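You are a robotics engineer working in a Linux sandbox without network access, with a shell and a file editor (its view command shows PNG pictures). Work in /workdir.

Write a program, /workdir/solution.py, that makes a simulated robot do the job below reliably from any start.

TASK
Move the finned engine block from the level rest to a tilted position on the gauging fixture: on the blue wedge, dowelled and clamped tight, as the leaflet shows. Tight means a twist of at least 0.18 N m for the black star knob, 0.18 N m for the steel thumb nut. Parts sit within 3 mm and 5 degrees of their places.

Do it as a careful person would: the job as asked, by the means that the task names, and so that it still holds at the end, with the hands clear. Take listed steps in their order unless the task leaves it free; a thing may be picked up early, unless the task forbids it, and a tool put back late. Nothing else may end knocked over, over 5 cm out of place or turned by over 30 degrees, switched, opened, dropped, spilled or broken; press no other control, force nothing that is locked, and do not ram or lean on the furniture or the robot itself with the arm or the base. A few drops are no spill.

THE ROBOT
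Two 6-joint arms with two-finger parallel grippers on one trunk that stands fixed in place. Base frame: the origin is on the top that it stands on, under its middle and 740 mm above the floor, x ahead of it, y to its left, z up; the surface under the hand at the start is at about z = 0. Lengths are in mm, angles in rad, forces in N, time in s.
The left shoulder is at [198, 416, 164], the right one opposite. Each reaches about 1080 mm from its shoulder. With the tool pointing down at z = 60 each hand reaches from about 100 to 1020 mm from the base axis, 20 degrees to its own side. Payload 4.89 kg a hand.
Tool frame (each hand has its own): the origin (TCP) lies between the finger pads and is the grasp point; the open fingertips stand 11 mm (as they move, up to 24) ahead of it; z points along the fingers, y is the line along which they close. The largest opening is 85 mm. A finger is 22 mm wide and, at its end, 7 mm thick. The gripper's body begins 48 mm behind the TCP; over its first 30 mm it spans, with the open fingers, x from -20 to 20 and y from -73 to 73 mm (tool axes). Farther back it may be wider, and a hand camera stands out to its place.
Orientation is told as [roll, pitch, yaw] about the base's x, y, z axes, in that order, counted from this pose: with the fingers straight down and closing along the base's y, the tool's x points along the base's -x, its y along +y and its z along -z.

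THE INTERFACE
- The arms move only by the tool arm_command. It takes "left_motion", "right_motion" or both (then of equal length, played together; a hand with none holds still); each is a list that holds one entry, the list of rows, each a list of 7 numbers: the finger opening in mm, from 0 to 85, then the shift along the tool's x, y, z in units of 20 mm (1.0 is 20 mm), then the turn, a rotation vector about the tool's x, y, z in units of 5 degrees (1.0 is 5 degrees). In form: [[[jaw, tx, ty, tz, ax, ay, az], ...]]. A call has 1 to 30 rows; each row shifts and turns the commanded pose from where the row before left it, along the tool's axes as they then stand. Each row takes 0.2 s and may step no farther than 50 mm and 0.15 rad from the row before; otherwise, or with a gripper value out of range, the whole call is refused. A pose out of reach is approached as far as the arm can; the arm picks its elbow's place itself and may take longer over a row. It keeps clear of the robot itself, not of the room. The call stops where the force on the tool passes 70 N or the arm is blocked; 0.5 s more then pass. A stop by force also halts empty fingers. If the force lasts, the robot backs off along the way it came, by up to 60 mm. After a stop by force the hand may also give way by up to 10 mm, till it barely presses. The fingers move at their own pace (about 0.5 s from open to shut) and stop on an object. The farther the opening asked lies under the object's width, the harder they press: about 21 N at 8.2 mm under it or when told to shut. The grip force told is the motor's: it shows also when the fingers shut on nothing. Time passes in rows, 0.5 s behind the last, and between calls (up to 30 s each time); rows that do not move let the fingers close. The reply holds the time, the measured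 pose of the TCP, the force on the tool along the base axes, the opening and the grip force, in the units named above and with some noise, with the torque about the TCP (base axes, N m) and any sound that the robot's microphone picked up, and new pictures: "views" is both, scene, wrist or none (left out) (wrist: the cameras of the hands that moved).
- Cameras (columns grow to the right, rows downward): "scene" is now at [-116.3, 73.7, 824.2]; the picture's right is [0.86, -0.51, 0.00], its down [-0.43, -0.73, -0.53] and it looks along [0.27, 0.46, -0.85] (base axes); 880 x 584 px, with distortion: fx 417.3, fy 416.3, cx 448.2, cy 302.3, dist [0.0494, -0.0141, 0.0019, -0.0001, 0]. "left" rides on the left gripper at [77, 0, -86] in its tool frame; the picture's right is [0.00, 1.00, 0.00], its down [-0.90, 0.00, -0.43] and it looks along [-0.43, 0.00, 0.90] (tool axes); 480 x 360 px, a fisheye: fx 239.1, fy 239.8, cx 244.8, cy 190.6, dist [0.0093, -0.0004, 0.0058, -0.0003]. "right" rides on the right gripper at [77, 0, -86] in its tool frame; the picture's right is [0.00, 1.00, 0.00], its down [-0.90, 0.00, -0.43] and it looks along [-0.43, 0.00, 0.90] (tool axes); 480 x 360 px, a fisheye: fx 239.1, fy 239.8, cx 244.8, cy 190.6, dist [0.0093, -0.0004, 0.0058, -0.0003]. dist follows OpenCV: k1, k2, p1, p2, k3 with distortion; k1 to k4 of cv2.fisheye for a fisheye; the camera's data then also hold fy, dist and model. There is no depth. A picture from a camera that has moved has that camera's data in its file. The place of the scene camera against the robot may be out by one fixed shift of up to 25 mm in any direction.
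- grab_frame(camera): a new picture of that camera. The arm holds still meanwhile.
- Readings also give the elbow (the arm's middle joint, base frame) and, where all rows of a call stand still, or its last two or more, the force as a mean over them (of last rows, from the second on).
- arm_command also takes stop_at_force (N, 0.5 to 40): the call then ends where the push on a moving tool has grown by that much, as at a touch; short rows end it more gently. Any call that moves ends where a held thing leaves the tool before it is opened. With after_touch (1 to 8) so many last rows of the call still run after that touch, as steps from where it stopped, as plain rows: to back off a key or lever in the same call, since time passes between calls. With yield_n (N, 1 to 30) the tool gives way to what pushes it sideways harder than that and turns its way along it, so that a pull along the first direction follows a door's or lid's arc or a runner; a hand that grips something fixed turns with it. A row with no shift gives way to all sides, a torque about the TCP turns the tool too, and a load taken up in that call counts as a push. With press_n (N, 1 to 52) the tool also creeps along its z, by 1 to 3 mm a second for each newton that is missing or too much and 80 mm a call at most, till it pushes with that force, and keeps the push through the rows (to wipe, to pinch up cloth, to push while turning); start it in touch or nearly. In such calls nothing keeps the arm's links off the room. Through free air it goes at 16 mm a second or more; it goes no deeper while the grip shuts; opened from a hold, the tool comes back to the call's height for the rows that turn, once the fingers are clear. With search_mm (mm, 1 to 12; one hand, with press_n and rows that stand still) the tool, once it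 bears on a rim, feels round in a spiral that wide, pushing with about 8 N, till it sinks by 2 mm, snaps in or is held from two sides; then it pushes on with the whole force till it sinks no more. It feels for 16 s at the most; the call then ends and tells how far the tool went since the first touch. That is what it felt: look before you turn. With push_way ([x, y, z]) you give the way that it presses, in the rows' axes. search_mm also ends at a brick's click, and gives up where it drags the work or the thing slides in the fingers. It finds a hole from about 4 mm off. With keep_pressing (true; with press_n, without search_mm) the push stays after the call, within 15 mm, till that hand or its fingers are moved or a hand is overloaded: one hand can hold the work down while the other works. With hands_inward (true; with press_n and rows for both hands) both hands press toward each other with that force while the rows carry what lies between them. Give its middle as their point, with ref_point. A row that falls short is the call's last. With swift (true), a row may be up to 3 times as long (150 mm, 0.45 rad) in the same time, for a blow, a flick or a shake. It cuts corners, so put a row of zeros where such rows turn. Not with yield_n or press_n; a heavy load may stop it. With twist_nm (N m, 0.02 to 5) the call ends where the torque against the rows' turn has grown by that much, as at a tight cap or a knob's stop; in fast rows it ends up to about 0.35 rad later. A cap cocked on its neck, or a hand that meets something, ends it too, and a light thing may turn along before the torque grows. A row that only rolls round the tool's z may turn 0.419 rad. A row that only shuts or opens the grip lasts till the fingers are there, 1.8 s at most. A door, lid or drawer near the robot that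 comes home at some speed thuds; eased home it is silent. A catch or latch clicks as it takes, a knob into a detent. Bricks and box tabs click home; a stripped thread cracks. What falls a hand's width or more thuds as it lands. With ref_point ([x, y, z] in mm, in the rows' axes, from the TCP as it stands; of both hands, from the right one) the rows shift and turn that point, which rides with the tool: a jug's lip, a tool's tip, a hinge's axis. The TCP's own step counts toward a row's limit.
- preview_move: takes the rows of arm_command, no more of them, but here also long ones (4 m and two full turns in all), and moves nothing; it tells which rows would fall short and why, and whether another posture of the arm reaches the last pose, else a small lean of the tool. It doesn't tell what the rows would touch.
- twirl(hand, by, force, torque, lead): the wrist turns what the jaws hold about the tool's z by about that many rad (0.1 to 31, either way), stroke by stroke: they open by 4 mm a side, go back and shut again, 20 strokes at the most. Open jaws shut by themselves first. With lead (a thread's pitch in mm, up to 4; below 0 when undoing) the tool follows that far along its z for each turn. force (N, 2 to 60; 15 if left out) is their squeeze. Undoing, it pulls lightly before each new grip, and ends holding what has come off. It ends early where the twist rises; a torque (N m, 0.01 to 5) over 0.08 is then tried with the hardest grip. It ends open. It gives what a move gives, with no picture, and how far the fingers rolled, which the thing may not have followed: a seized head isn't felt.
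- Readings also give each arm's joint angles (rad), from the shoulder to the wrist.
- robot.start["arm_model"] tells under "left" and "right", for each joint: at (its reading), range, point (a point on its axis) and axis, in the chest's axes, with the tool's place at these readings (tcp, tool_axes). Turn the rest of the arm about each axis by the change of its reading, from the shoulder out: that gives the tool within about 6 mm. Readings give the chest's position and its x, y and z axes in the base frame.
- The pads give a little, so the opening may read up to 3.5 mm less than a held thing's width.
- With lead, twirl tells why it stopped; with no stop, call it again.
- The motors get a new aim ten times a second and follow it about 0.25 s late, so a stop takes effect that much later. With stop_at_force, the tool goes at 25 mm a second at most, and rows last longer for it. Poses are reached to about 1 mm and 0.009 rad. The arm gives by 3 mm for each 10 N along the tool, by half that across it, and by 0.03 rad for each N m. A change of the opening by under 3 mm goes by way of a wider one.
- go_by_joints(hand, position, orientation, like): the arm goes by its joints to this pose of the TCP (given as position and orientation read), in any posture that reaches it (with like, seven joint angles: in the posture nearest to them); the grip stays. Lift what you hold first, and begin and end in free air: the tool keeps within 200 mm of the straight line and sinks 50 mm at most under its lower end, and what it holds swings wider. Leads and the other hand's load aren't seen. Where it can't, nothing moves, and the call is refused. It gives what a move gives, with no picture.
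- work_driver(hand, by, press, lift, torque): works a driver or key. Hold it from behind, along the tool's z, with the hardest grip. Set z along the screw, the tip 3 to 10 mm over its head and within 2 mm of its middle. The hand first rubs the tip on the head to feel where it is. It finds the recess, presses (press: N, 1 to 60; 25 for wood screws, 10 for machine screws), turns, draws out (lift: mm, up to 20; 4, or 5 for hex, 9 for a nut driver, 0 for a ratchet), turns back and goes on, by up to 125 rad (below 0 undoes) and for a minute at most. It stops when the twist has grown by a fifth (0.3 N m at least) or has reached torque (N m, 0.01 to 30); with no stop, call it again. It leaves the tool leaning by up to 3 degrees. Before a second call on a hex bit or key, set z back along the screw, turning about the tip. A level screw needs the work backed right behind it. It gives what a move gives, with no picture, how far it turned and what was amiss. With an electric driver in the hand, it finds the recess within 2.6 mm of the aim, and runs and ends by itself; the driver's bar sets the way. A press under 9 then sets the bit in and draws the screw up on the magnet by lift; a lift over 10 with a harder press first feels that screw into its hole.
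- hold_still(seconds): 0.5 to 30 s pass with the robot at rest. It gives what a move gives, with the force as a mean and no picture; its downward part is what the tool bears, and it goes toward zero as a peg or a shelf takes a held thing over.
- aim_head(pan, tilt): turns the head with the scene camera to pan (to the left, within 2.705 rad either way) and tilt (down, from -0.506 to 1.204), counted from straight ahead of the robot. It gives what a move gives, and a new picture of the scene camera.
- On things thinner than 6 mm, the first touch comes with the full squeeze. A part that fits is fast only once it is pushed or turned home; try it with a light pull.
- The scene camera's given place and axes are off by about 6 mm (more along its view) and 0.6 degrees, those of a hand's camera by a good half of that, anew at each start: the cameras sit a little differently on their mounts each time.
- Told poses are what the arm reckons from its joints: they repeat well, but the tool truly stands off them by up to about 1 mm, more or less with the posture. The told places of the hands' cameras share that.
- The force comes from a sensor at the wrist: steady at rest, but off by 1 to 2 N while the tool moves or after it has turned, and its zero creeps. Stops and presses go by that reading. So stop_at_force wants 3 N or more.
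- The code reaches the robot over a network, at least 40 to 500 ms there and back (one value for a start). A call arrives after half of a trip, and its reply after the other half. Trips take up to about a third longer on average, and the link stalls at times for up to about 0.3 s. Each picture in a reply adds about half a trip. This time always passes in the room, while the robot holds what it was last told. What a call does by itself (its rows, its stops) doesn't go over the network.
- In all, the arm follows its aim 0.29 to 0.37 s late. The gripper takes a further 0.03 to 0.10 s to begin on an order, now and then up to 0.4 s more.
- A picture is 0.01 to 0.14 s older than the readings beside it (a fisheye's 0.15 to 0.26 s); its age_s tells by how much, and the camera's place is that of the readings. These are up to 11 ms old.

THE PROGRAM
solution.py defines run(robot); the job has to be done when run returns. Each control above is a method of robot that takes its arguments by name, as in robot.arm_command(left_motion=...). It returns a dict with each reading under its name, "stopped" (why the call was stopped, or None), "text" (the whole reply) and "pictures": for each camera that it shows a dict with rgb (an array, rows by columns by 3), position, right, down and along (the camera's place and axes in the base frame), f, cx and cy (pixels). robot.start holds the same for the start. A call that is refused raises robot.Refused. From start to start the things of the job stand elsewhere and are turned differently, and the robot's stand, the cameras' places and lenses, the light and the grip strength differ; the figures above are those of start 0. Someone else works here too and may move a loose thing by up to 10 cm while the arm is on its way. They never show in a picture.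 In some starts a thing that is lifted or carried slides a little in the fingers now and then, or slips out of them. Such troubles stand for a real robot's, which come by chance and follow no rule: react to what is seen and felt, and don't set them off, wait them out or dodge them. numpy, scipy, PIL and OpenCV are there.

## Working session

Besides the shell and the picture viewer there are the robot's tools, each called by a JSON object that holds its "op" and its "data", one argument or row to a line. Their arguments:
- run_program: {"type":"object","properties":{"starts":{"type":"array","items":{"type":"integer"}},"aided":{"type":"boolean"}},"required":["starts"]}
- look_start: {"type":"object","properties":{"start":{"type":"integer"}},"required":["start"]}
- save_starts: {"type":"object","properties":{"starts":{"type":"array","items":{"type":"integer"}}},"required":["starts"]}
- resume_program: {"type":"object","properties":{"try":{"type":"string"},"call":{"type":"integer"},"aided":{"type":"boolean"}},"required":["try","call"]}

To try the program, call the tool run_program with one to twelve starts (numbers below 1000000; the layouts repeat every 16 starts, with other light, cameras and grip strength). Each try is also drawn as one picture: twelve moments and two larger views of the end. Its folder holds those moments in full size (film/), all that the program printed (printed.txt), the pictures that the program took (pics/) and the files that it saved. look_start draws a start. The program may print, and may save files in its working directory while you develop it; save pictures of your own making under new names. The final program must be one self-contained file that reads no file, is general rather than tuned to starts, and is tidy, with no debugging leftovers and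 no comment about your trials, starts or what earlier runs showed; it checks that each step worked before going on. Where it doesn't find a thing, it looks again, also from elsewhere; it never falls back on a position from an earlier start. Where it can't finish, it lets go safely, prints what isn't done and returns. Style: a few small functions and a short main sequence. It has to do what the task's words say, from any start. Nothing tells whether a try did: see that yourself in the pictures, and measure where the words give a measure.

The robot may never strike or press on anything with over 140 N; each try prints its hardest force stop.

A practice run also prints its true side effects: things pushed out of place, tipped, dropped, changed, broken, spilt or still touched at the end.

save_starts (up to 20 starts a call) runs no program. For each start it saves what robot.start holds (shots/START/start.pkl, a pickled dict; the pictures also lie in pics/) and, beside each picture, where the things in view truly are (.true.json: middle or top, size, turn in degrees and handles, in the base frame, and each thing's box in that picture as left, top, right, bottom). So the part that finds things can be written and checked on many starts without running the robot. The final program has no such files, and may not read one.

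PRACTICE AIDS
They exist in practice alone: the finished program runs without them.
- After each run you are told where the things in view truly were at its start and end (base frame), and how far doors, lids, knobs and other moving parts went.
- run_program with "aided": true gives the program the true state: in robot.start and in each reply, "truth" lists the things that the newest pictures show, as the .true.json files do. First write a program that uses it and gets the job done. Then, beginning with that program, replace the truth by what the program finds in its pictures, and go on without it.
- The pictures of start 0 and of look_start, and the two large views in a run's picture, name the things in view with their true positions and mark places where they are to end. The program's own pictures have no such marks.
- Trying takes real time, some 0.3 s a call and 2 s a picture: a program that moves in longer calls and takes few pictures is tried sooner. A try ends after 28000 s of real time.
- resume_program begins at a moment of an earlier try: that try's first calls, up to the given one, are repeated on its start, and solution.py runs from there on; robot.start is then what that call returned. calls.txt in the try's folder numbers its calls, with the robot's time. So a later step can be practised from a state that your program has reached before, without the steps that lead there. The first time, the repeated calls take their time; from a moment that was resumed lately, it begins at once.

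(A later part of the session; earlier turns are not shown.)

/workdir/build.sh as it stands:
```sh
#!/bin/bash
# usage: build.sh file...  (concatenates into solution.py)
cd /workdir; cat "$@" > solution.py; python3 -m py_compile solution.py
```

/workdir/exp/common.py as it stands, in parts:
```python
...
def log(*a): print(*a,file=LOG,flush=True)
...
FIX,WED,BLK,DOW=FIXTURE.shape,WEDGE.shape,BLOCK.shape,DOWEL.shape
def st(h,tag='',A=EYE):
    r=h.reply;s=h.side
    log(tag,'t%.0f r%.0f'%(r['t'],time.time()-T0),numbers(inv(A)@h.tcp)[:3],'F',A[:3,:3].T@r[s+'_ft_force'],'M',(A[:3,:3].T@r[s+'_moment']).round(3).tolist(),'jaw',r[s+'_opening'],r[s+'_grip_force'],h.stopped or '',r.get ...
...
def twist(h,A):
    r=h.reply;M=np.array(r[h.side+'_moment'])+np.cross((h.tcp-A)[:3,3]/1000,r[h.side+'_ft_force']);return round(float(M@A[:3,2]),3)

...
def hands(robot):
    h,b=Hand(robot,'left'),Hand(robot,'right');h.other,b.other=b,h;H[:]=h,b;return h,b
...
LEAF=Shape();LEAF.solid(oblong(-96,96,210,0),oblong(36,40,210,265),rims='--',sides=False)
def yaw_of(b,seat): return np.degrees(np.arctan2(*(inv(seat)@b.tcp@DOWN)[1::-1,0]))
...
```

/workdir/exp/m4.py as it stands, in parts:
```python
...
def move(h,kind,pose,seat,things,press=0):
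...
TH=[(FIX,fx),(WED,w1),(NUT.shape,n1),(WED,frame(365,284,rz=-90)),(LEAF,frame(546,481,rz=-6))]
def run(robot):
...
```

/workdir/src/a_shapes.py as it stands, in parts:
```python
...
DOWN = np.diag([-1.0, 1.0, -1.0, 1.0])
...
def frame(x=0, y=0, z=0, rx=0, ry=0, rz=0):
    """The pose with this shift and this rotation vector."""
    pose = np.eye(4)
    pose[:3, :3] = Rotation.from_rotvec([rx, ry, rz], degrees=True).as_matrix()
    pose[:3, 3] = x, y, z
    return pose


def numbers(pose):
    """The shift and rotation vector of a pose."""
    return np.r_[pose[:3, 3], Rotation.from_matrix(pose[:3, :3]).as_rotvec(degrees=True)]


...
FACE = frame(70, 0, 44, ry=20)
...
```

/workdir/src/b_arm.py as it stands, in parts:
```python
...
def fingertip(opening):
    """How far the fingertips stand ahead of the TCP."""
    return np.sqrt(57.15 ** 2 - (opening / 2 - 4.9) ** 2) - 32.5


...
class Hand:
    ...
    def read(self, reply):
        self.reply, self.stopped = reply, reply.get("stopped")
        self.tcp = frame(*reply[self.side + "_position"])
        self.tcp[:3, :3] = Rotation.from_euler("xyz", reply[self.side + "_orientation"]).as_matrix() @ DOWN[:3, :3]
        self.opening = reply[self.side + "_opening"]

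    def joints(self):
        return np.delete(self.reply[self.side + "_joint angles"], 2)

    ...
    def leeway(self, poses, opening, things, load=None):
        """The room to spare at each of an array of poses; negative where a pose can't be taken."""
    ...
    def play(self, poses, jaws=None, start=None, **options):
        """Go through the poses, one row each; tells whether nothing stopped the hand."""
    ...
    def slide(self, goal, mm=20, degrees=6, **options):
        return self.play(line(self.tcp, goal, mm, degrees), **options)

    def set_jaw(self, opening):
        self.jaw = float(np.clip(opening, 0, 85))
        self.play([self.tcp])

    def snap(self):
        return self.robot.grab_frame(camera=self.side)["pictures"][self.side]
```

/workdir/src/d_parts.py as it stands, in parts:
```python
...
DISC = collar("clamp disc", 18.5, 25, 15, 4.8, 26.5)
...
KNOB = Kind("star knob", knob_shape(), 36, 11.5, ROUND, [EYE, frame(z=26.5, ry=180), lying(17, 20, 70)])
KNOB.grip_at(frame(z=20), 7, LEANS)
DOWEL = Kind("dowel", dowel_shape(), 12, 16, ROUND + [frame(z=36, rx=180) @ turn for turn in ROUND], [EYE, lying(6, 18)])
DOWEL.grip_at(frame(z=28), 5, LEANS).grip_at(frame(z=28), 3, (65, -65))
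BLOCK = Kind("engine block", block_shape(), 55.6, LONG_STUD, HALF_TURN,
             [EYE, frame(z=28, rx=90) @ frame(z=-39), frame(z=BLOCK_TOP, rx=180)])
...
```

```bash
cd /workdir; cat exp/common.py exp/m4.py; cat off.py exp/offhand.py exp/truth.py
```

```text
import time;T0=time.time()
np.set_printoptions(suppress=True,precision=2,linewidth=170)
LOG=open('log.txt','w')
def log(*a): print(*a,file=LOG,flush=True)
TABLE=Shape();TABLE.box(-900,1500,1500,-50,0,rims='--',sides=False)
WALL=Shape();WALL.solid(oblong(-2000,2000,200,0,590),oblong(-2000,2000,200,2000,590),rims='--',sides=False);WALL.solid(oblong(460,2000,200,0,400),oblong(460,2000,200,280,400),rims='--',sides=False)
FIX,WED,BLK,DOW=FIXTURE.shape,WEDGE.shape,BLOCK.shape,DOWEL.shape
def st(h,tag='',A=EYE):
    r=h.reply;s=h.side
    log(tag,'t%.0f r%.0f'%(r['t'],time.time()-T0),numbers(inv(A)@h.tcp)[:3],'F',A[:3,:3].T@r[s+'_ft_force'],'M',(A[:3,:3].T@r[s+'_moment']).round(3).tolist(),'jaw',r[s+'_opening'],r[s+'_grip_force'],h.stopped or '',r.get('sound',''))
def go(h,goal,things,load=None,jaw=None):
    p=h.route(h.tcp,goal,h.opening,things+[(TABLE,EYE),(WALL,fx)],load)
    if p is None: raise Trouble('no route %s'%numbers(goal))
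    h.play(p);e=numbers(inv(goal)@h.tcp)
    log('go',len(p),e,h.stopped or '')
def park(robot):
    b=Hand(robot,'right');b.slide(frame(330,-100,380)@DOWN,40);b.slide(frame(330,-420,380,rz=-30)@DOWN,40);b.slide(frame(200,-760,380,rz=-90)@DOWN,40);log(b.reply['right_joint angles'],b.stopped)
def grip(seat,w,lean,d): return seat@frame(ry=lean)@DOWN@frame(z=d-fingertip(w))
def best(base,G,turns,w,things,up,hs=(0,15,40)):
    P=np.array([base@frame(rz=t)@G for t in turns])
    L=np.array([np.minimum(H[0].leeway(frame(*up*k)@P,w,things),H[0].leeway(frame(*up*k)@P,w+16,things)) for k in hs])
    sc=np.where(L.min(0)>1,np.minimum(L,20).sum(0)-abs(joints_for(P)[:,5]),-99);i=sc.argmax();log('best',turns[i],L[:,i],joints_for(P)[i]);return P[i]
def pick(h,T,w,things,lift=40):
    h.jaw=min(85,w+16);go(h,T@frame(z=-55),things);h.snap();h.slide(T,stop_at_force=10);h.slide(T);st(h,'down',T);h.set_jaw(0);st(h,'shut',T);G=inv(T)@h.tcp
    h.slide(frame(z=lift)@T,8);h.read(h.robot.hold_still(seconds=.5));st(h,'lifted');h.snap();return frame(G[0,3],0,G[2,3])
def balls(shape,G):
    P=put(inv(G),shape.edges[::4,:3]);return np.c_[P,np.ones(len(P))]
def settle(h,goal,n=3):
    for i in range(n):
        h.slide(goal);log('  settle',numbers(inv(goal)@h.tcp))

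def said(h): log('   >',' '.join(l for l in h.reply['text'].splitlines() if not l.startswith(('left_','right_','chest','head','t:','left joints'))))
def way(h,A): return (h.tcp[:3,:3].T@-A[:3,2]).tolist()
def insert(h,A,G,depth,press=8,search=4):
    T=A@G;rel=A@frame(*G[:3,3]);up=lambda k:A@frame(z=k)@G
    h.slide(up(depth+4),8);h.slide(up(depth+3));st(h,'over',rel);h.snap()
    h.slide(up(-3),3,stop_at_force=4);st(h,'touch',rel)
    if (inv(rel)@h.tcp)[2,3]>2 and search:
        h.play([h.tcp]*2,press_n=press,search_mm=search,push_way=way(h,A));st(h,'search',rel);said(h)
    h.snap()
def turn(h,A,deg,step=7.5,**o):
    n=int(abs(deg)/step);return h.play([A@frame(rz=deg*(k+1)/n)@inv(A)@h.tcp for k in range(n)],**o)
fx=frame(285,560,rz=-90);w0=frame(260,284,rz=-90);w1=fx@frame(z=16);n1=w1@frame(160,0,8)
def twist(h,A):
    r=h.reply;M=np.array(r[h.side+'_moment'])+np.cross((h.tcp-A)[:3,3]/1000,r[h.side+'_ft_force']);return round(float(M@A[:3,2]),3)

H=[]
def hands(robot):
    h,b=Hand(robot,'left'),Hand(robot,'right');h.other,b.other=b,h;H[:]=h,b;return h,b
def folded(h,swing): return h.mirrored(skeleton(np.r_[swing,FOLDED,0][None])[0][0])
LEAF=Shape();LEAF.solid(oblong(-96,96,210,0),oblong(36,40,210,265),rims='--',sides=False)

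def yaw_of(b,seat): return np.degrees(np.arctan2(*(inv(seat)@b.tcp@DOWN)[1::-1,0]))
def tighten(b,seat,z,yaw,w,strokes=30,torque=.35,off=6,span=130):
    at=lambda t,off=off:seat@frame(z=z,rz=yaw-t)@DOWN@frame(off)
    def home(t1=0):
        t=(yaw-yaw_of(b,seat)+90)%360-90;b.play([at(u) for u in np.linspace(t,t1,int(abs(t-t1)/8)+2)]+[at(t1)]*2);b.slide(at(t1))
    b.jaw=w+10
    for t in (120,0):
        home(t);b.set_jaw(0);o=(inv(at(t))@b.tcp)[1,3];st(b,'centre %.2f'%o,seat);b.set_jaw(w+10);seat=frame(*o*at(t)[:3,1])@seat
    T=np.linspace(0,span,7)
    for k in range(strokes):
        ok=b.play([at(t) for t in (0,*T[1:],span,span,*T[-2::-1])],[0]*8+[w+10]*7,start=at(0),twist_nm=.17,swift=True);st(b,'stroke %d %.3f %.2f'%(k,twist(b,seat),b.joints()[5]),seat)
        if ok: continue
        b.set_jaw(w+10);home();b.slide(at(0,0))
        for i in range(3):
            a=b.joints()[5];b.read(b.robot.twirl(hand=b.side,by=.62,force=20,torque=torque,lead=1.25));st(b,'twirl from %.2f to %.2f'%(a,b.joints()[5]),seat);said(b);s=b.stopped
            b.slide(at(0,0),degrees=8)
            if not s: break
        else: return
        home()
def plan(h,kind,pose,seat,things,up):
    R=[]
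    for c,G in kind.grips:
        a,sa=roomiest(h,kind,pose,G,things,40*UP)
        if sa<-50: continue
        b,sb=roomiest(h,kind,seat,G,things,up*(kind.sink+15));R.append((sa+sb-c,c,a,b,G))
    R.sort(key=lambda r:-r[0]);log(kind.name,[(round(float(r[0]),1),round(r[1],1)) for r in R[:6]]);return R[0]
def move(h,kind,pose,seat,things,press=0):
    up=seat[:3,2];sc,c,a,b,G=plan(h,kind,pose,seat,things,up)
    if sc<-50: raise Trouble('no plan '+kind.name)
    h.jaw=kind.width+SPREAD;go(h,a@frame(z=-BACK_OFF),things+[(kind.shape,pose)]);h.snap();h.slide(a,stop_at_force=10);h.slide(a);st(h,'down',a);f0=h.reply['left_ft_force'][2];h.set_jaw(0);st(h,'shut',a);D=inv(a)@h.tcp
    h.slide(frame(z=40)@a,8);h.read(h.robot.hold_still(seconds=.5));st(h,'lifted %.1f'%(f0-h.reply['left_ft_force'][2]));h.snap()
    b=b@frame(D[0,3],0,D[2,3]);at=lambda k:frame(*up*k)@b;rel=frame(*b[:3,3])@frame(rx=numbers(seat)[3]*0);rel[:3,:3]=seat[:3,:3]
    go(h,at(kind.sink+15),things,balls(kind.shape,G));h.slide(at(kind.sink+4));h.slide(at(kind.sink+3));st(h,'over',rel);h.snap()
    h.slide(at(-4),4,stop_at_force=5);st(h,'touch',rel)
    if press: h.play([h.tcp]*6,press_n=press,push_way=way(h,seat));st(h,'press',rel)
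    h.snap();h.set_jaw(kind.width+12);st(h,'open',rel);h.slide(h.tcp@frame(z=-BACK_OFF));h.snap()
TH=[(FIX,fx),(WED,w1),(NUT.shape,n1),(WED,frame(365,284,rz=-90)),(LEAF,frame(546,481,rz=-6))]
def run(robot):
    h,b=hands(robot);b.jaw=40
    b.slide(b.tcp@frame(z=-110));go(b,folded(b,1),TH)
    F=w1@FACE;d1,d2,bl=frame(163,714),frame(195,674),frame(384,658,rz=87);s1,s2=F@frame(-39,0,-16),F@frame(39,0,-16)
    move(h,DOWEL,d2,s1,TH+[(DOW,d1),(BLK,bl)],8)
    move(h,DOWEL,d1,s2,TH+[(DOW,s1),(BLK,bl)],8)
    move(h,BLOCK,bl,F,TH+[(DOW,s1),(DOW,s2)],8)
    move(h,DISC,frame(205,791),F@frame(z=73),TH+[(BLK,F)],5)
    move(h,KNOB,frame(504,749),F@frame(z=88),TH+[(BLK,F),(DISC.shape,F@frame(z=73))])
"offline helpers"
import json,glob,sys,os,time
exec(''.join(open('/workdir/src/'+f).read() for f in sorted(os.listdir('/workdir/src')) if f[0] in os.environ.get('SRC','abcd')))
np.set_printoptions(suppress=True,precision=2,linewidth=170)
from lib import CAM,CAMR
def loadv(f,opening=85):
    d=json.load(open(f.replace('.png','.json')));d['rgb']=cv2.imread(f)[:,:,::-1].copy()
    R=Rotation.from_matrix(np.transpose([d[k] for k in("right","down","along")])).as_matrix()@CAMR.T;T=np.eye(4);T[:3,:3]=R;T[:3,3]=d['position']-R@CAM
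    v=View(d,T,opening);v.file=f;return v
def over(v,items,sc=2,mask=True):
    im=cv2.resize(v.picture['rgb'],None,fx=sc,fy=sc,interpolation=cv2.INTER_CUBIC)
    if mask: cv2.drawContours(im,cv2.findContours(cv2.resize(v.free,None,fx=sc,fy=sc),cv2.RETR_LIST,cv2.CHAIN_APPROX_NONE)[0],-1,(255,255,0),1)
    for i,(s,p) in enumerate(items):
        P=match_edges(v,s,p,[t for j,t in enumerate(items) if j!=i],2)[0]
        for q in v.project(put(p,P)): cv2.circle(im,tuple(((q+.5)*sc-.5).round().astype(int)),0,(255,0,255),-1)
    return im
def tile(ims,n,f='/workdir/pics/m.png'):
    ims=list(ims);ims+=[0*ims[0]]*(-len(ims)%n);cv2.imwrite(f,np.vstack([np.hstack(ims[i:i+n]) for i in range(0,len(ims),n)])[:,:,::-1])
def eul(p): return np.r_[p[:3,3],Rotation.from_matrix(p[:3,:3]).as_euler('xyz',degrees=True)]
exec(open('/workdir/off.py').read())
os.chdir('/tmp');exec(open('/workdir/exp/common.py').read());exec(open('/workdir/exp/truth.py').read());os.chdir('/workdir')
log=print
class R: pass
def mk(jl=np.r_[1,FOLDED,0],jr=np.r_[1,FOLDED,0]):
    r=R();r.start={}
    for s,j,fl in(('left',jl,EYE),('right',jr,MIRROR)):
        T=fl@skeleton(np.array(j)[None])[0][0]@fl
        r.start[s+'_position']=T[:3,3];r.start[s+'_orientation']=Rotation.from_matrix(T[:3,:3]@DOWN[:3,:3]).as_euler('xyz');r.start[s+'_opening']=85;r.start[s+'_joint angles']=np.insert(j,2,0)
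    return hands(r)
"truth of the 16 layouts as poses (offline only); needs src a"
import json
def truth_of(s):
    seen={}
    for c in ['scene','left','right']:
        for t in json.load(open(f'/workdir/shots/{s%16}/pics/000_{c}.true.json'))['things']: seen[(t['name'],tuple(t['centre']))]=t
    out={}
    for (n,c),t in sorted(seen.items()): out.setdefault(n.split()[-1] if 'wedge' not in n else n.split()[0],[]).append((np.array(c),t.get('yaw',0),t.get('tilt',0)))
    return out
```

```bash
cd /workdir; sed -n 235,275p runs/026_start2/calls.txt | cut -c1-160; cat runs/026_start2/log.txt | cut -c1-200 | tail -70; cat shots/2/pics/000_scene.true.json | head -c 1500
```

```text
235 392.6 s arm_command
236 393.8 s arm_command
237 395.8 s arm_command
238 396.9 s hold_still
239 396.9 s grab_frame
240 402.3 s arm_command
241 403.3 s arm_command
242 404.2 s arm_command
243 404.3 s grab_frame
244 406.2 s arm_command
245 408.1 s arm_command
246 408.2 s grab_frame
247 411.0 s arm_command
248 412.3 s arm_command
249 412.4 s grab_frame
250 415.6 s arm_command
251 415.6 s grab_frame
252 418.4 s arm_command
253 419.4 s arm_command
254 421.2 s arm_command
255 423.2 s arm_command
256 424.3 s hold_still
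257 424.4 s grab_frame
258 427.2 s arm_command
259 428.2 s arm_command
260 429.1 s arm_command
261 429.2 s grab_frame
262 434.1 s arm_command
263 436.1 s arm_command
264 436.2 s grab_frame
265 437.8 s arm_command
266 439.2 s arm_command
267 439.3 s grab_frame
268 445.0 s arm_command
269 445.1 s grab_frame
270 448.0 s arm_command
271 449.0 s arm_command
272 450.8 s arm_command
273 452.6 s arm_command
274 453.6 s hold_still
275 453.7 s grab_frame
go 27 [ 0.77  1.25  0.79 -0.   -0.11 -0.11] 
dowel [(20.3, 0.3), (18.8, 1.2), (18.5, 1.3), (16.9, 2.2), (16.7, 2.8), (14.7, 3.8)]
go 30 [-0.28 -0.19 -0.58  0.29  0.08 -0.05] 
down t368 r293 [-0.81  0.39 -0.41] F [-0.29  0.2  -0.36] M [0.045, 0.056, -0.002] jaw 28.4 0.1  
shut t369 r294 [-0.77  0.25 -0.4 ] F [-0.05  0.19 -0.42] M [0.035, 0.002, 0.006] jaw 12.1 19.6  
lifted 0.8 t372 r299 [196.6 676.4  87.4] F [-0.3  0.5 -0.5] M [-0.08, -0.04, 0.01] jaw 12.1 19.9  
go 14 [ 0.73 -0.17  0.1  -0.1  -0.11 -0.07] 
over t378 r308 [-0.29 -0.22 19.49] F [ 0.67 -0.6   0.78] M [0.111, 0.13, -0.013] jaw 12.1 19.8  
touch t380 r312 [-0.56  0.48  3.85] F [-0.04 -0.1   0.41] M [0.044, -0.02, 0.026] jaw 12.1 20.4 stopped in row 6 (left hand): the force on the tool changed by as much as was asked; the commanded pose 
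press t382 r314 [-0.49  0.58  3.66] F [-0.2  -0.8   8.44] M [-0.013, 0.03, 0.006] jaw 12.1 19.2  
open t384 r318 [-0.49  0.58  3.66] F [-0.09  0.1  -0.03] M [-0.019, -0.03, -0.007] jaw 24.0 0.0  
dowel [(19.4, 0.3), (18.6, 1.2), (18.1, 1.3), (17.2, 2.2), (16.7, 2.8), (14.9, 3.8)]
go 9 [ 0.66  0.3  -0.31  0.21  0.2   0.11] 
down t393 r329 [-0.07 -0.4   0.44] F [-0.06  0.1  -0.21] M [0.031, 0.01, -0.005] jaw 28.1 0.1  
shut t394 r330 [-0.05 -0.4   0.34] F [ 0.32  0.2  -0.65] M [0.049, -0.03, 0.009] jaw 12.1 19.8  
lifted 0.8 t397 r334 [166.2 714.   87.2] F [-0.2  0.4 -0.6] M [-0.08, -0.02, 0.0] jaw 12.1 20.2  
go 22 [-0.83 -0.24  1.14 -0.1   0.16  0.03] 
over t404 r344 [ 0.34 -0.2  19.19] F [ 1.48 -0.7  -2.02] M [-0.025, 0.25, -0.02] jaw 12.1 20.0  
touch t406 r348 [-0.11  0.1   4.34] F [ 0.01 -0.2   0.85] M [-0.105, 0.01, 0.026] jaw 12.1 19.7 stopped in row 6 (left hand): the force on the tool changed by as much as was asked; the commanded pose 
press t408 r351 [0.02 0.4  4.28] F [ 0.25 -3.4   8.07] M [-0.15, -0.02, 0.031] jaw 12.1 19.7  
open t411 r355 [0.02 0.2  4.28] F [ 0.44  0.2  -0.05] M [-0.035, 0.05, 0.009] jaw 24.0 0.0  
engine block [(23.5, 0.0), (23.5, 0.0), (23.3, 0.3), (22.9, 0.3), (22.4, 1.2), (21.8, 1.3)]
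go 10 [ 0.09 -0.2   1.06  0.52  0.4  -0.02] 
down t419 r366 [ 0.5  -0.03  0.56] F [0.11 0.19 0.  ] M [0.04, -0.002, -0.01] jaw 72.1 0.0  
shut t421 r368 [ 0.49 -0.13  0.46] F [-0.45  0.92  0.  ] M [0.044, 0.068, 0.01] jaw 55.9 19.8  
lifted 4.0 t424 r371 [384.8 657.9 103.7] F [ 0.1  0.4 -4. ] M [-0.07, 0.02, 0.0] jaw 55.9 19.6  
go 10 [ 0.31 -0.17  1.18  0.18 -0.01 -0.13] 
over t429 r378 [ -0.79   0.19 102.22] F [ 1.55 -0.5  -3.37] M [-0.032, 0.0, -0.001] jaw 55.9 19.7  
touch t434 r386 [-0.71 -0.71 28.61] F [ 1.38 -0.2  -2.05] M [-0.019, 0.04, -0.007] jaw 55.9 19.7 stopped in row 21 (left hand): the force on the tool changed by as much as was asked; the commanded pos
press t436 r390 [-1.51  0.09 27.89] F [ 1.18 -1.4   4.37] M [-0.079, 0.1, -0.018] jaw 55.9 19.4  
open t438 r394 [-1.39 -0.01 28.14] F [ 1.22 -0.2   0.44] M [0.032, -0.03, -0.031] jaw 68.0 0.9  
clamp disc [(19.3, 1.2), (17.9, 2.8), (17.8, 2.2), (16.3, 3.8), (15.8, 4.9), (14.7, 0.3)]
go 23 [ 0.5   0.55 -1.86 -0.18 -0.4  -0.13] 
down t449 r410 [-0.16  0.14 -0.06] F [ 0.06 -0.17  0.13] M [-0.024, -0.015, -0.009] jaw 66.8 0.0  
shut t451 r414 [0.02 0.6  0.  ] F [ 0.53 -0.51  0.08] M [-0.098, -0.046, -0.025] jaw 49.1 19.8  
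lifted 1.9 t454 r419 [211.1 794.9  70.1] F [ 0.3 -0.5 -2. ] M [0.09, 0.02, -0.03] jaw 49.1 20.0  
go 23 [ 1.42 -1.29  1.25 -0.35 -0.1   0.07] 
over t461 r433 [-0.21  0.24 29.73] F [ 2.43 -0.6  -0.82] M [0.011, 0.24, -0.06] jaw 49.1 19.4  
touch t462 r437 [-0.42  0.34 29.44] F [ 0.69 -0.1  -2.2 ] M [-0.003, -0.03, 0.009] jaw 48.8 19.6 stopped in row 2 (left hand): the force on the tool changed by as much as was asked; the commanded pose
press t464 r440 [-0.17  0.44 29.32] F [-0.33 -0.9   2.65] M [-0.028, 0.0, -0.01] jaw 48.8 19.7  
open t466 r444 [-0.36  0.34 29.57] F [-0.32  0.   -0.01] M [-0.0, -0.04, -0.0] jaw 62.7 0.0  
star knob [(23.8, 0.0), (23.5, 0.3), (22.3, 1.2), (21.8, 1.3), (20.5, 2.2), (20.5, 2.8)]
go 20 [-0.12  1.48  1.03  0.    0.17 -0.29] 
down t477 r455 [ 0.28 -0.49 -0.17] F [ 0.1  -0.03  0.3 ] M [-0.005, -0.019, 0.01] jaw 52.9 0.1  
shut t478 r457 [ 0.19 -0.46 -0.17] F [ 0.27  0.24 -0.3 ] M [0.033, -0.03, 0.02] jaw 38.8 20.2  
lifted 0.5 t481 r460 [503.8 749.2  75.7] F [ 0.1 -0.2 -0.8] M [0.03, 0.02, -0.01] jaw 38.8 19.8  
go 19 [-1.94  0.04 -4.03 -0.08 -0.35 -0.05] 
over t488 r473 [ 0.13  0.66 14.55] F [ 1.71  6.4  13.71] M [0.004, 0.14, 0.076] jaw 38.8 20.3  
touch t489 r476 [ 0.58 -0.24 12.16] F [0.47 0.8  0.17] M [0.0, 0.05, 0.0] jaw 38.8 19.1 stopped in row 3 (left hand): the force on the tool changed by as much as was asked; the commanded pose now lies
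open t491 r480 [ 0.79 -1.24 12.45] F [0.34 0.3  0.23] M [-0.038, 0.05, -0.014] jaw 48.5 0.1  
{"time_s": 0.0, "things": [{"name": "blue tilt wedge", "centre": [260.0, 187.0, 50.0], "size": [180.0, 56.0, 170.0], "yaw": -90.0, "tilt": 20, "foot_top_z": [-61.0, 160.0], "box": [522, 361, 594, 440]}, {"name": "steel dowel", "centre": [163.0, 714.0, 18.0], "size": [12.0, 12.0, 36.0], "yaw": -36.0, "tilt": 0, "foot_top_z": [0.0, 36.0], "box": [418, 264, 423, 274]}, {"name": "steel dowel", "centre": [195.0, 674.0, 18.0], "size": [12.0, 12.0, 36.0], "yaw": 22.0, "tilt": 0, "foot_top_z": [0.0, 36.0], "box": [434, 269, 438, 279]}, {"name": "finned engine block", "centre": [384.0, 658.0, 39.0], "size": [100.0, 56.0, 78.0], "yaw": 87.0, "tilt": 0, "foot_top_z": [0.0, 78.0]}, {"name": "brass clamp disc", "centre": [205.0, 791.0, 8.0], "size": [50.0, 50.0, 15.0], "yaw": 100.0, "tilt": 0, "foot_top_z": [0.0, 15.0], "box": [413, 243, 429, 256]}, {"name": "steel thumb nut", "centre": [193.0, 894.0, 9.0], "size": [30.0, 30.0, 18.0], "yaw": -135.0, "tilt": 0, "foot_top_z": [0.0, 18.0], "box": [398, 227, 408, 236]}, {"name": "black star knob", "centre": [504.0, 749.0, 13.0], "size": [39.0, 39.0, 26.0], "yaw": 162.0, "tilt": 0, "foot_top_z": [0.0, 27.0]}, {"name": "hinge pin", "centre": [385.0, -63.0, 47.0], "size": [22.0, 21.0, 74.0], "yaw": -90.0, "tilt": 0, "foot_top_z": [10.0, 84.0], "box": [684, 468, 714, 484]}, {"name": "dowel holder", "centre": [330.0, 840.0, 8.0], "size": [90.0, 34.0, 16.0], "yaw": -90.0, "tilt": 0, "foot_top_z": [0.0, 16.0], "box": [437, 216, 459, 239]}, {"name": 
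```

View /workdir/start0/pics/000_scene.png

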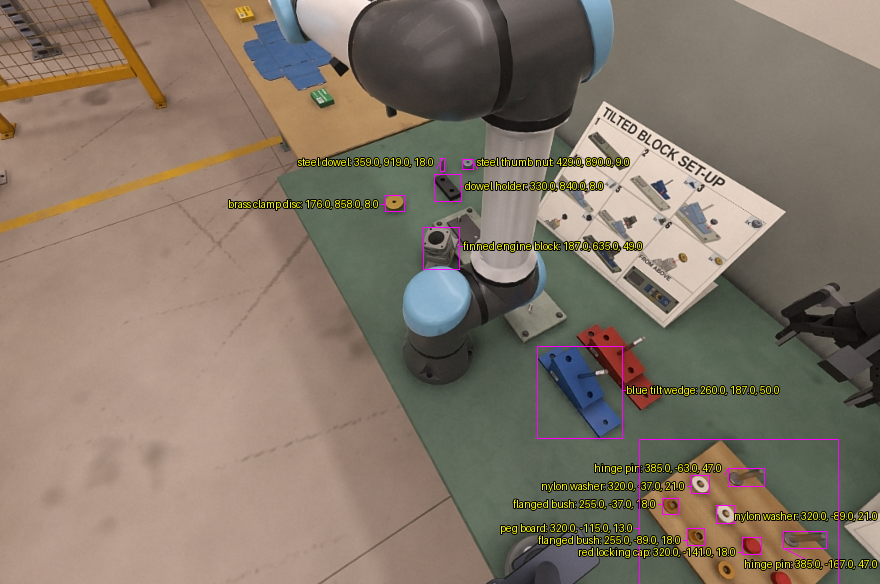

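```bash
cd /workdir; sed -i 's/DOWEL = Kind("dowel", dowel_shape(), 12, 16,/DOWEL = Kind("dowel", dowel_shape(), 12, 12,/' src/d_parts.py
python3 - <<'E'
s=open('exp/m4.py').read()
s=s[:s.index('def run(robot)')]
s=s.replace("    h.snap();h.set_jaw(kind.width+12)","    if kind is KNOB: return\n    h.snap();h.set_jaw(kind.width+12)")
s+='''def run(robot):
    h,b=hands(robot);h.jaw=24
    F=w1@FACE;bl=frame(384,658,rz=87);s1,s2=F@frame(-39,0,-12),F@frame(39,0,-12)
    move(h,BLOCK,bl,F,TH+[(DOW,s1),(DOW,s2)],8)
    move(h,DISC,frame(205,791),F@frame(z=73),TH+[(BLK,F)],5)
    move(h,KNOB,frame(504,749),F@frame(z=88),TH+[(BLK,F),(DISC.shape,F@frame(z=73))])
    h.snap()
'''
open('exp/m5.py','w').write(s)
E
./build.sh src/a_shapes.py src/b_arm.py src/d_parts.py exp/common.py exp/m5.py
```

```text
(no output)
```

{"op": "resume_program", "data": {
  "try": "026_start2",
  "call": 249
}}

```text
start 2: the program ran to its end; ended at 494 s after 50 calls; force stops 0; side effects: tilt knob is still touched; picture: runs/027_start2/film.png
truly, at the start (base frame, mm): blue tilt wedge middle [260.0, 187.0, 50.0], turned -90.0 degrees; steel dowel middle [163.0, 714.0, 18.0], turned -36.0 degrees; steel dowel middle [195.0, 674.0, 18.0], turned 22.0 degrees; finned engine block middle [384.0, 658.0, 39.0], turned 87.0 degrees; brass clamp disc middle [205.0, 791.0, 8.0], turned 100.0 degrees; steel thumb nut middle [193.0, 894.0, 9.0], turned -135.0 degrees; black star knob middle [504.0, 749.0, 13.0], turned 162.0 degrees; hinge pin middle [385.0, -63.0, 47.0], turned -90.0 degrees; dowel holder middle [330.0, 840.0, 8.0], turned -90.0 degrees; nylon washer middle [320.0, -37.0, 21.0], turned -90.0 degrees; hinge pin middle [385.0, -167.0, 47.0], turned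 -90.0 degrees; nylon washer middle [320.0, -89.0, 21.0], turned -90.0 degrees; red locking cap middle [320.0, -141.0, 18.0], turned 0.0 degrees; peg board middle [320.0, -115.0, 13.0], turned -90.0 degrees; flanged bush middle [255.0, -37.0, 18.0], turned -90.0 degrees; red tilt wedge middle [365.0, 194.0, 58.0], turned -90.0 degrees
truly, at the end (base frame, mm): blue tilt wedge middle [285.0, 462.0, 66.0], turned -90.0 degrees; steel dowel middle [286.0, 451.0, 53.0], turned -97.0 degrees; finned engine block middle [286.0, 476.0, 97.0], turned 90.0 degrees; brass clamp disc middle [285.0, 462.0, 136.0], turned 70.0 degrees; steel thumb nut middle [285.0, 400.0, 33.0], turned 170.0 degrees; black star knob middle [285.0, 453.0, 163.0], turned 118.0 degrees; leaflet middle [546.0, 481.0, 133.0], turned -96.0 degrees; red tilt wedge middle [365.0, 194.0, 58.0], turned -90.0 degrees; dowel holder middle [330.0, 840.0, 8.0], turned -90.0 degrees
```

```bash
cd /workdir; cut -c1-190 runs/027_start2/log.txt; ls runs/027_start2/pics; tail -3 runs/027_start2/calls.txt
```

```text
engine block [(23.5, 0.0), (23.5, 0.0), (23.3, 0.3), (22.9, 0.3), (22.4, 1.2), (21.8, 1.3)]
go 10 [ 0.33  0.48  1.16  0.4   0.29 -0.08] 
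down t419 r80 [-0.32 -0.38 -0.04] F [0.02 0.4  0.3 ] M [0.059, -0.013, -0.01] jaw 72.1 0.1  
shut t421 r82 [-0.23 -0.49 -0.04] F [0.21 0.19 0.  ] M [0.133, 0.053, 0.0] jaw 55.9 20.0  
lifted 3.7 t424 r86 [385.  658.6 103.6] F [ 0.   0.4 -4. ] M [-0.07, -0.01, -0.01] jaw 55.9 19.9  
go 17 [ 0.63 -0.44  0.1   0.23 -0.38 -0.14] 
over t430 r94 [  0.28  -0.03 102.  ] F [ 1.8  -0.7  -3.18] M [0.108, 0.06, -0.003] jaw 55.9 19.9  
touch t437 r103 [-0.3   0.87  0.37] F [ 0.92  0.   -2.54] M [0.003, -0.12, -0.009] jaw 55.9 19.7 stopped in row 27 (left hand): the force on the tool changed by as much as was asked; the com
press t439 r108 [-0.07  0.57  0.03] F [1.02 1.1  4.2 ] M [-0.04, -0.36, 0.081] jaw 55.9 19.3  
open t441 r111 [ 0.06  0.47 -0.03] F [ 0.2   0.1  -0.25] M [-0.019, 0.01, -0.007] jaw 67.7 0.1  
clamp disc [(19.3, 1.2), (17.9, 2.8), (17.8, 2.2), (16.3, 3.8), (15.8, 4.9), (14.7, 0.3)]
go 22 [-0.63 -0.41  0.49 -0.15  0.28  0.09] 
down t452 r123 [-0.59  0.2  -0.33] F [ 0.53 -0.2  -0.12] M [-0.027, -0.096, 0.001] jaw 66.8 0.0  
shut t453 r124 [-0.48  0.11 -0.5 ] F [ 1.22 -0.88 -0.19] M [-0.077, -0.059, -0.028] jaw 49.1 20.3  
lifted 2.2 t456 r127 [210.8 794.7  69.1] F [-0.4 -0.1 -1.9] M [0.03, -0.08, 0.01] jaw 49.1 19.6  
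go 23 [-0.8   0.61 -0.43  0.32 -0.   -0.18] 
over t464 r139 [ 0.33 -0.1  29.42] F [ 2.2  -0.6  -1.65] M [0.074, 0.22, -0.058] jaw 49.1 20.2  
touch t466 r145 [0.08 0.4  0.27] F [ 1.3  0.3 -2.4] M [0.12, -0.07, 0.022] jaw 48.8 19.7 stopped in row 9 (left hand): the force on the tool changed by as much as was asked; the commanded po
press t468 r148 [ 0.06  0.5  -0.26] F [-0.8  -1.3   2.48] M [0.028, -0.13, 0.01] jaw 48.8 18.8  
open t470 r152 [ 0.12  0.4  -0.14] F [-0.5  -0.5  -0.39] M [0.044, -0.07, 0.026] jaw 62.4 0.0  
star knob [(23.8, 0.0), (23.5, 0.3), (22.3, 1.2), (21.8, 1.3), (20.5, 2.2), (20.5, 2.8)]
go 20 [-0.82  1.98 -0.87 -0.17 -0.23 -0.23] 
down t481 r164 [ 0.5  -0.45  0.23] F [ 0.14 -0.24  0.3 ] M [-0.024, -0.014, -0.01] jaw 52.4 0.0  
shut t483 r166 [ 0.41 -0.42  0.23] F [ 0.07 -0.12  0.1 ] M [-0.022, -0.004, -0.01] jaw 38.8 19.4  
lifted 0.2 t486 r170 [504.1 749.2  75.7] F [ 0.2 -0.2 -0.5] M [0.02, 0.03, -0.01] jaw 38.8 19.8  
go 19 [ 0.15 -1.97  1.76 -0.15 -0.24 -0.42] 
over t492 r179 [-0.16  0.25 14.57] F [ 1.99 -0.1  -1.08] M [-0.064, 0.29, 0.03] jaw 38.8 19.6  
touch t494 r183 [-0.17  1.15  8.18] F [-0.1   1.1   0.28] M [-0.031, -0.05, -0.032] jaw 38.8 19.9 stopped in row 4 (left hand): the force on the tool changed by as much as was asked; the com
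295_left.json
295_left.png
297_left.json
297_left.png
303_left.json
303_left.png
307_left.json
307_left.png
311_left.json
311_left.png
314_left.json
314_left.png
316_left.json
316_left.png
322_left.json
322_left.png
327_left.json
327_left.png
330_left.json
330_left.png
333_left.json
333_left.png
335_left.json
335_left.png
341_left.json
341_left.png
346_left.json
346_left.png
348_left.json
348_left.png
297 492.5 s grab_frame
298 494.0 s arm_command
299 494.1 s grab_frame
```

View /workdir/runs/027_start2/film.png

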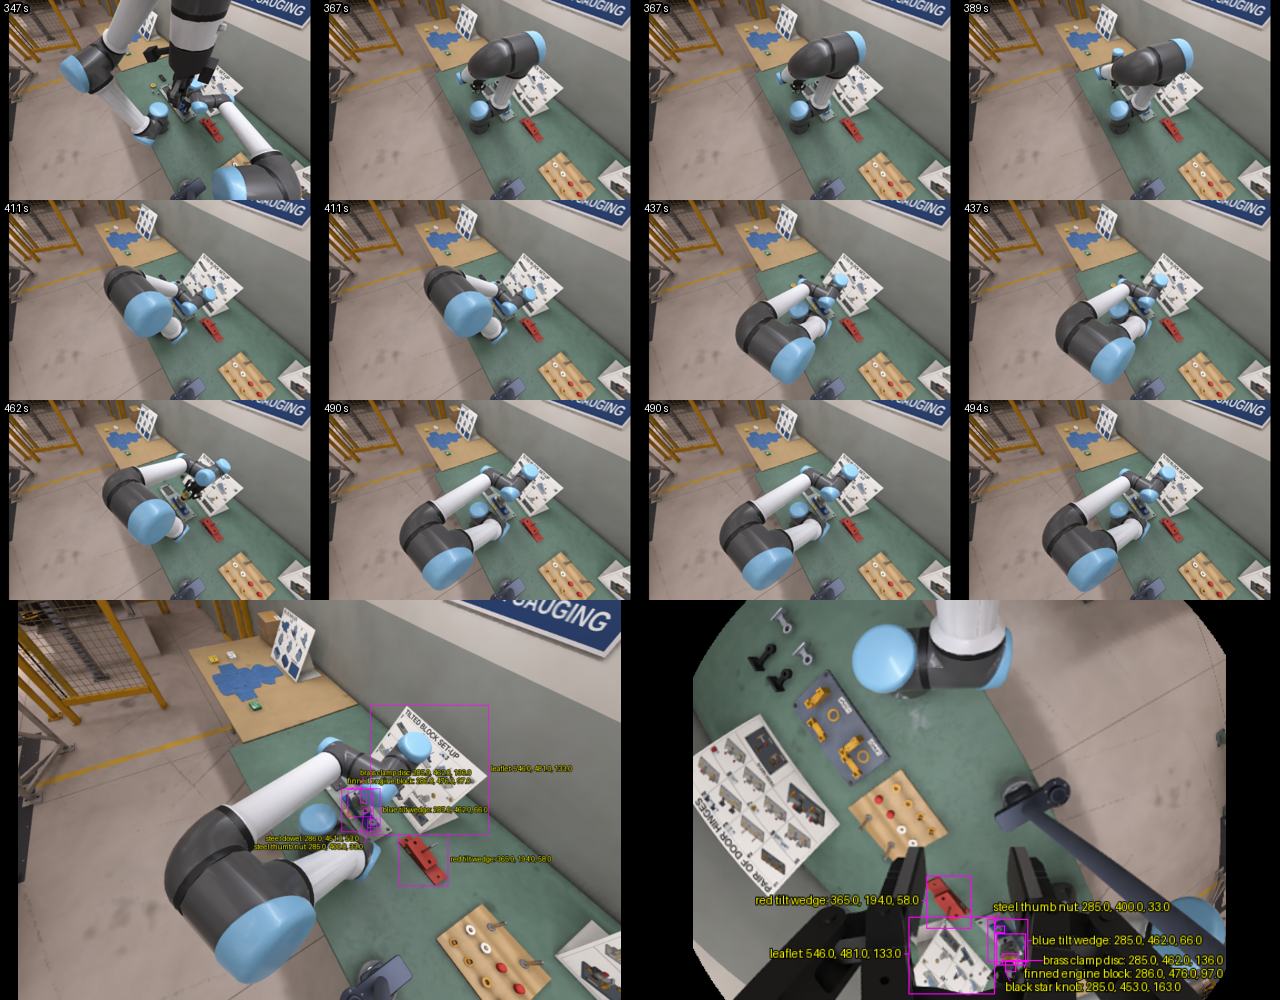

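```bash
cd /workdir; cat exp/m3.py; cut -c1-170 runs/025_start2/log.txt | tail -42
```

```text
def run(robot):
    h,b=hands(robot)
    b.jaw=29
    go(b,frame(380,-60,330,rz=90)@DOWN,[]);log(b.tcp)
    T=frame(380,75,460)@frame(rx=-60)@DOWN@frame(rz=90)
    log(T,joints_for(T))
    go(h,frame(y=120)@T,[]);h.slide(T)
    for t in (90,45,0,-45,-90):
        b.slide(frame(380,-60,330,rz=t)@DOWN,degrees=8);h.snap();log(t,b.tcp.tolist())
steps 3deg [0.1, 0.11, 0.04, 0.11, 0.14, 0.16, 0.2, 0.25, 0.3, 0.32, 0.3, 0.24] 19.9
steps 3deg [0.28, 0.28, 0.24, 0.21, 0.17, 0.13, 0.08, 0.08, 0.04, 0.22, 0.33, 0.28] 19.6
steps 3deg [0.31, 0.28, 0.25, 0.22, 0.2, 0.17, 0.14, 0.1, 0.04, 0.15, 0.25, 0.32] 19.5
reverse 1.5deg [-0.01, -0.13, -0.21, -0.2, -0.3, -0.34, -0.19, -0.27, -0.22, -0.17, -0.22, -0.18, -0.16, -0.19, -0.18, -0.14]
steps 9deg [0.24, 0.14, 0.14, 0.27]
steps 9deg [0.23, 0.14, 0.03, 0.27]
lim 0.25 3 -0.17 -1.564 True
lim 0.25 9 -0.07 -1.56 True
lim 0.3 3 -0.15 -1.555 True
lim 0.3 9 -0.02 -1.517 True
lim 0.35 3 0.28 -0.977 False
lim 0.35 9 0.29 -0.984 False
lim 0.4 3 0.29 -0.972 False
lim 0.4 9 0.29 -0.981 False
```

```bash
cd /workdir; cat > exp/m6.py <<'E'
def run(robot):
    h,b=hands(robot);h.jaw=0;w=38
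    F=w1@FACE;seat=F@frame(z=88);rel=inv(seat)@h.tcp;yaw=yaw_of(h,seat);log(numbers(rel),yaw,h.joints())
    TH=[(FIX,fx),(WED,w1),(BLK,F),(DISC.shape,F@frame(z=73)),(LEAF,frame(546,481,rz=-6))]
    z=13+fingertip(w);at=lambda t,d=0:seat@frame(z=z-d,rz=yaw-t)@DOWN
    T=np.arange(-180,181,20);log(T,h.leeway(np.array([at(t) for t in T]),w+12,TH))
    h.set_jaw(w+12);h.snap();h.slide(at(-60));h.slide(at(-60));h.snap()
    span=180;T=np.linspace(-60,span-60,9)
    for k in range(18):
        P=[at(-60)]+[at(t,(t+60)/span*1.2) for t in T[1:]]+[at(T[-1],1.2)]*2+[at(t) for t in T[-2::-1]]
        ok=h.play(P,[0]*10+[w+12]*9,start=at(-60),twist_nm=.17,swift=True);st(h,'stroke %d %.3f %.2f'%(k,twist(h,seat),h.joints()[5]),seat)
        if k%4==0: h.snap()
        if not ok: break
    for p in range(3):
        h.set_jaw(w+12);h.slide(at(-60),degrees=8);h.slide(at(-60));h.snap();m0=twist(h,seat);h.set_jaw(0);st(h,'shut',seat);M=[]
        for i in range(12):
            h.play([at(-60+3*(i+1))],start=at(-60+3*i));M.append(twist(h,seat))
            if abs(M[-1])>.4: break
        log('steps',m0,M,h.opening)
    h.set_jaw(w+12);h.snap();h.slide(h.tcp@frame(z=-60));h.snap()
E
./build.sh src/a_shapes.py src/b_arm.py src/d_parts.py exp/common.py exp/m6.py
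```

```text
(no output)
```

{"op": "resume_program", "data": {
  "try": "027_start2",
  "call": 299
}}

```text
start 2: the program ran to its end; ended at 605 s after 50 calls; force stops 0; side effects: none; picture: runs/028_start2/film.png
truly, at the start (base frame, mm): blue tilt wedge middle [260.0, 187.0, 50.0], turned -90.0 degrees; steel dowel middle [163.0, 714.0, 18.0], turned -36.0 degrees; steel dowel middle [195.0, 674.0, 18.0], turned 22.0 degrees; finned engine block middle [384.0, 658.0, 39.0], turned 87.0 degrees; brass clamp disc middle [205.0, 791.0, 8.0], turned 100.0 degrees; steel thumb nut middle [193.0, 894.0, 9.0], turned -135.0 degrees; black star knob middle [504.0, 749.0, 13.0], turned 162.0 degrees; hinge pin middle [385.0, -63.0, 47.0], turned -90.0 degrees; dowel holder middle [330.0, 840.0, 8.0], turned -90.0 degrees; nylon washer middle [320.0, -37.0, 21.0], turned -90.0 degrees; hinge pin middle [385.0, -167.0, 47.0], turned -90.0 degrees; nylon washer middle [320.0, -89.0, 21.0], turned -90.0 degrees; red locking cap middle [320.0, -141.0, 18.0], turned 0.0 degrees; peg board middle [320.0, -115.0, 13.0], turned -90.0 degrees; flanged bush middle [255.0, -37.0, 18.0], turned -90.0 degrees; red tilt wedge middle [365.0, 194.0, 58.0], turned -90.0 degrees
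truly, at the end (base frame, mm): blue tilt wedge middle [285.0, 462.0, 66.0], turned -90.0 degrees; steel dowel middle [286.0, 451.0, 53.0], turned -99.0 degrees; steel dowel middle [285.0, 525.0, 79.0], turned 23.0 degrees; finned engine block middle [286.0, 476.0, 97.0], turned 90.0 degrees; brass clamp disc middle [285.0, 462.0, 136.0], turned 70.0 degrees; steel thumb nut middle [285.0, 400.0, 33.0], turned 170.0 degrees; black star knob middle [285.0, 456.0, 156.0], turned 85.0 degrees; leaflet middle [546.0, 481.0, 133.0], turned -96.0 degrees; red tilt wedge middle [365.0, 194.0, 58.0], turned -90.0 degrees
```

```bash
cd /workdir; cut -c1-200 runs/028_start2/log.txt; ls runs/028_start2/pics | grep png
```

```text
[  -0.04    0.5    44.26 -155.89   89.57    0.56] 120.24292168067178 [-0.36 -0.77  2.52  1.89  1.9   0.14]
[-180 -160 -140 -120 -100  -80  -60  -40  -20    0   20   40   60   80  100  120  140  160  180] [-99.    14.65  14.66  14.58  14.58  14.58  14.88  14.58  14.58  14.58  14.65  14.66  14.58  14.58  14.
stroke 0 0.015 1.18 t506 r108 [-1.12 -0.3  35.25] F [ 0.01  0.1  -0.32] M [-0.016, 0.0, 0.015] jaw 50.3 0.0  
stroke 1 -0.018 1.18 t512 r117 [-0.42 -0.2  35.08] F [ 0.19 -0.3   0.07] M [0.038, 0.02, -0.018] jaw 50.3 0.0  
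stroke 2 -0.004 1.17 t519 r127 [-1.16 -0.4  35.34] F [ 0.07  0.1  -0.19] M [-0.009, 0.01, -0.003] jaw 50.3 0.0  
stroke 3 -0.002 1.18 t525 r136 [-0.71 -0.5  35.29] F [-0.01 -0.1   0.32] M [0.022, -0.01, -0.003] jaw 50.3 0.1  
stroke 4 0.001 1.17 t532 r144 [-1.1  -0.4  35.47] F [-0.13  0.3   0.06] M [-0.054, -0.02, 0.002] jaw 50.3 0.1  
stroke 5 -0.003 1.17 t537 r155 [-0.87 -0.4  35.45] F [0.03 0.1  0.22] M [-0.009, 0.0, -0.003] jaw 50.3 0.1  
stroke 6 -0.016 1.17 t544 r164 [-0.81 -0.5  35.26] F [-0.01  0.1   0.32] M [-0.015, -0.01, -0.016] jaw 50.3 0.0  
stroke 7 0.001 1.18 t550 r172 [-1.1  -0.3  35.47] F [-0.18 -0.2  -0.38] M [0.032, -0.02, 0.001] jaw 50.3 0.0  
stroke 8 0.006 1.18 t556 r183 [-0.78 -0.3  35.48] F [-0.39  0.1   0.5 ] M [-0.013, -0.07, 0.006] jaw 49.6 0.1  
stroke 9 0.006 1.17 t563 r195 [-0.93 -0.5  35.32] F [ 0.13  0.1  -0.06] M [-0.013, 0.01, 0.006] jaw 49.6 0.2  
stroke 10 -0.005 1.18 t570 r206 [-0.93 -0.5  35.32] F [-0.15  0.3  -0.16] M [-0.041, -0.02, -0.004] jaw 49.6 0.0  
stroke 11 0.001 1.17 t576 r214 [-0.99 -0.4  35.19] F [-0.07 -0.2   0.19] M [0.032, -0.01, 0.001] jaw 49.6 0.1  
stroke 12 -0.163 0.89 t577 r217 [-0.62  0.2  35.33] F [ 1.24  1.7  -0.19] M [-0.122, -0.03, -0.162] jaw 38.8 19.9 stopped in row 4 (left hand): the torque grew by the amount asked; the commanded pose 
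shut t583 r228 [ 0.07  0.4  35.79] F [-2.13  1.4  -0.88] M [-0.185, -0.12, -0.078] jaw 38.1 19.8  
steps -0.009 [0.219, 0.272, 0.283, 0.276, 0.387, 0.404] 37.6
shut t594 r246 [ 0.2   0.2  36.58] F [0.4  7.2  0.36] M [-0.274, 0.01, -0.153] jaw 38.8 20.4  
steps -0.009 [0.425] 38.8
shut t600 r254 [ 0.29  0.1  35.76] F [-0.68 -2.2   0.39] M [0.237, -0.05, 0.108] jaw 38.8 20.1  
steps 0.003 [0.395, 0.404] 38.8
350_left.png
352_left.png
355_left.png
357_left.png
363_left.png
369_left.png
374_left.png
379_left.png
390_left.png
396_left.png
401_left.png
403_left.png
```

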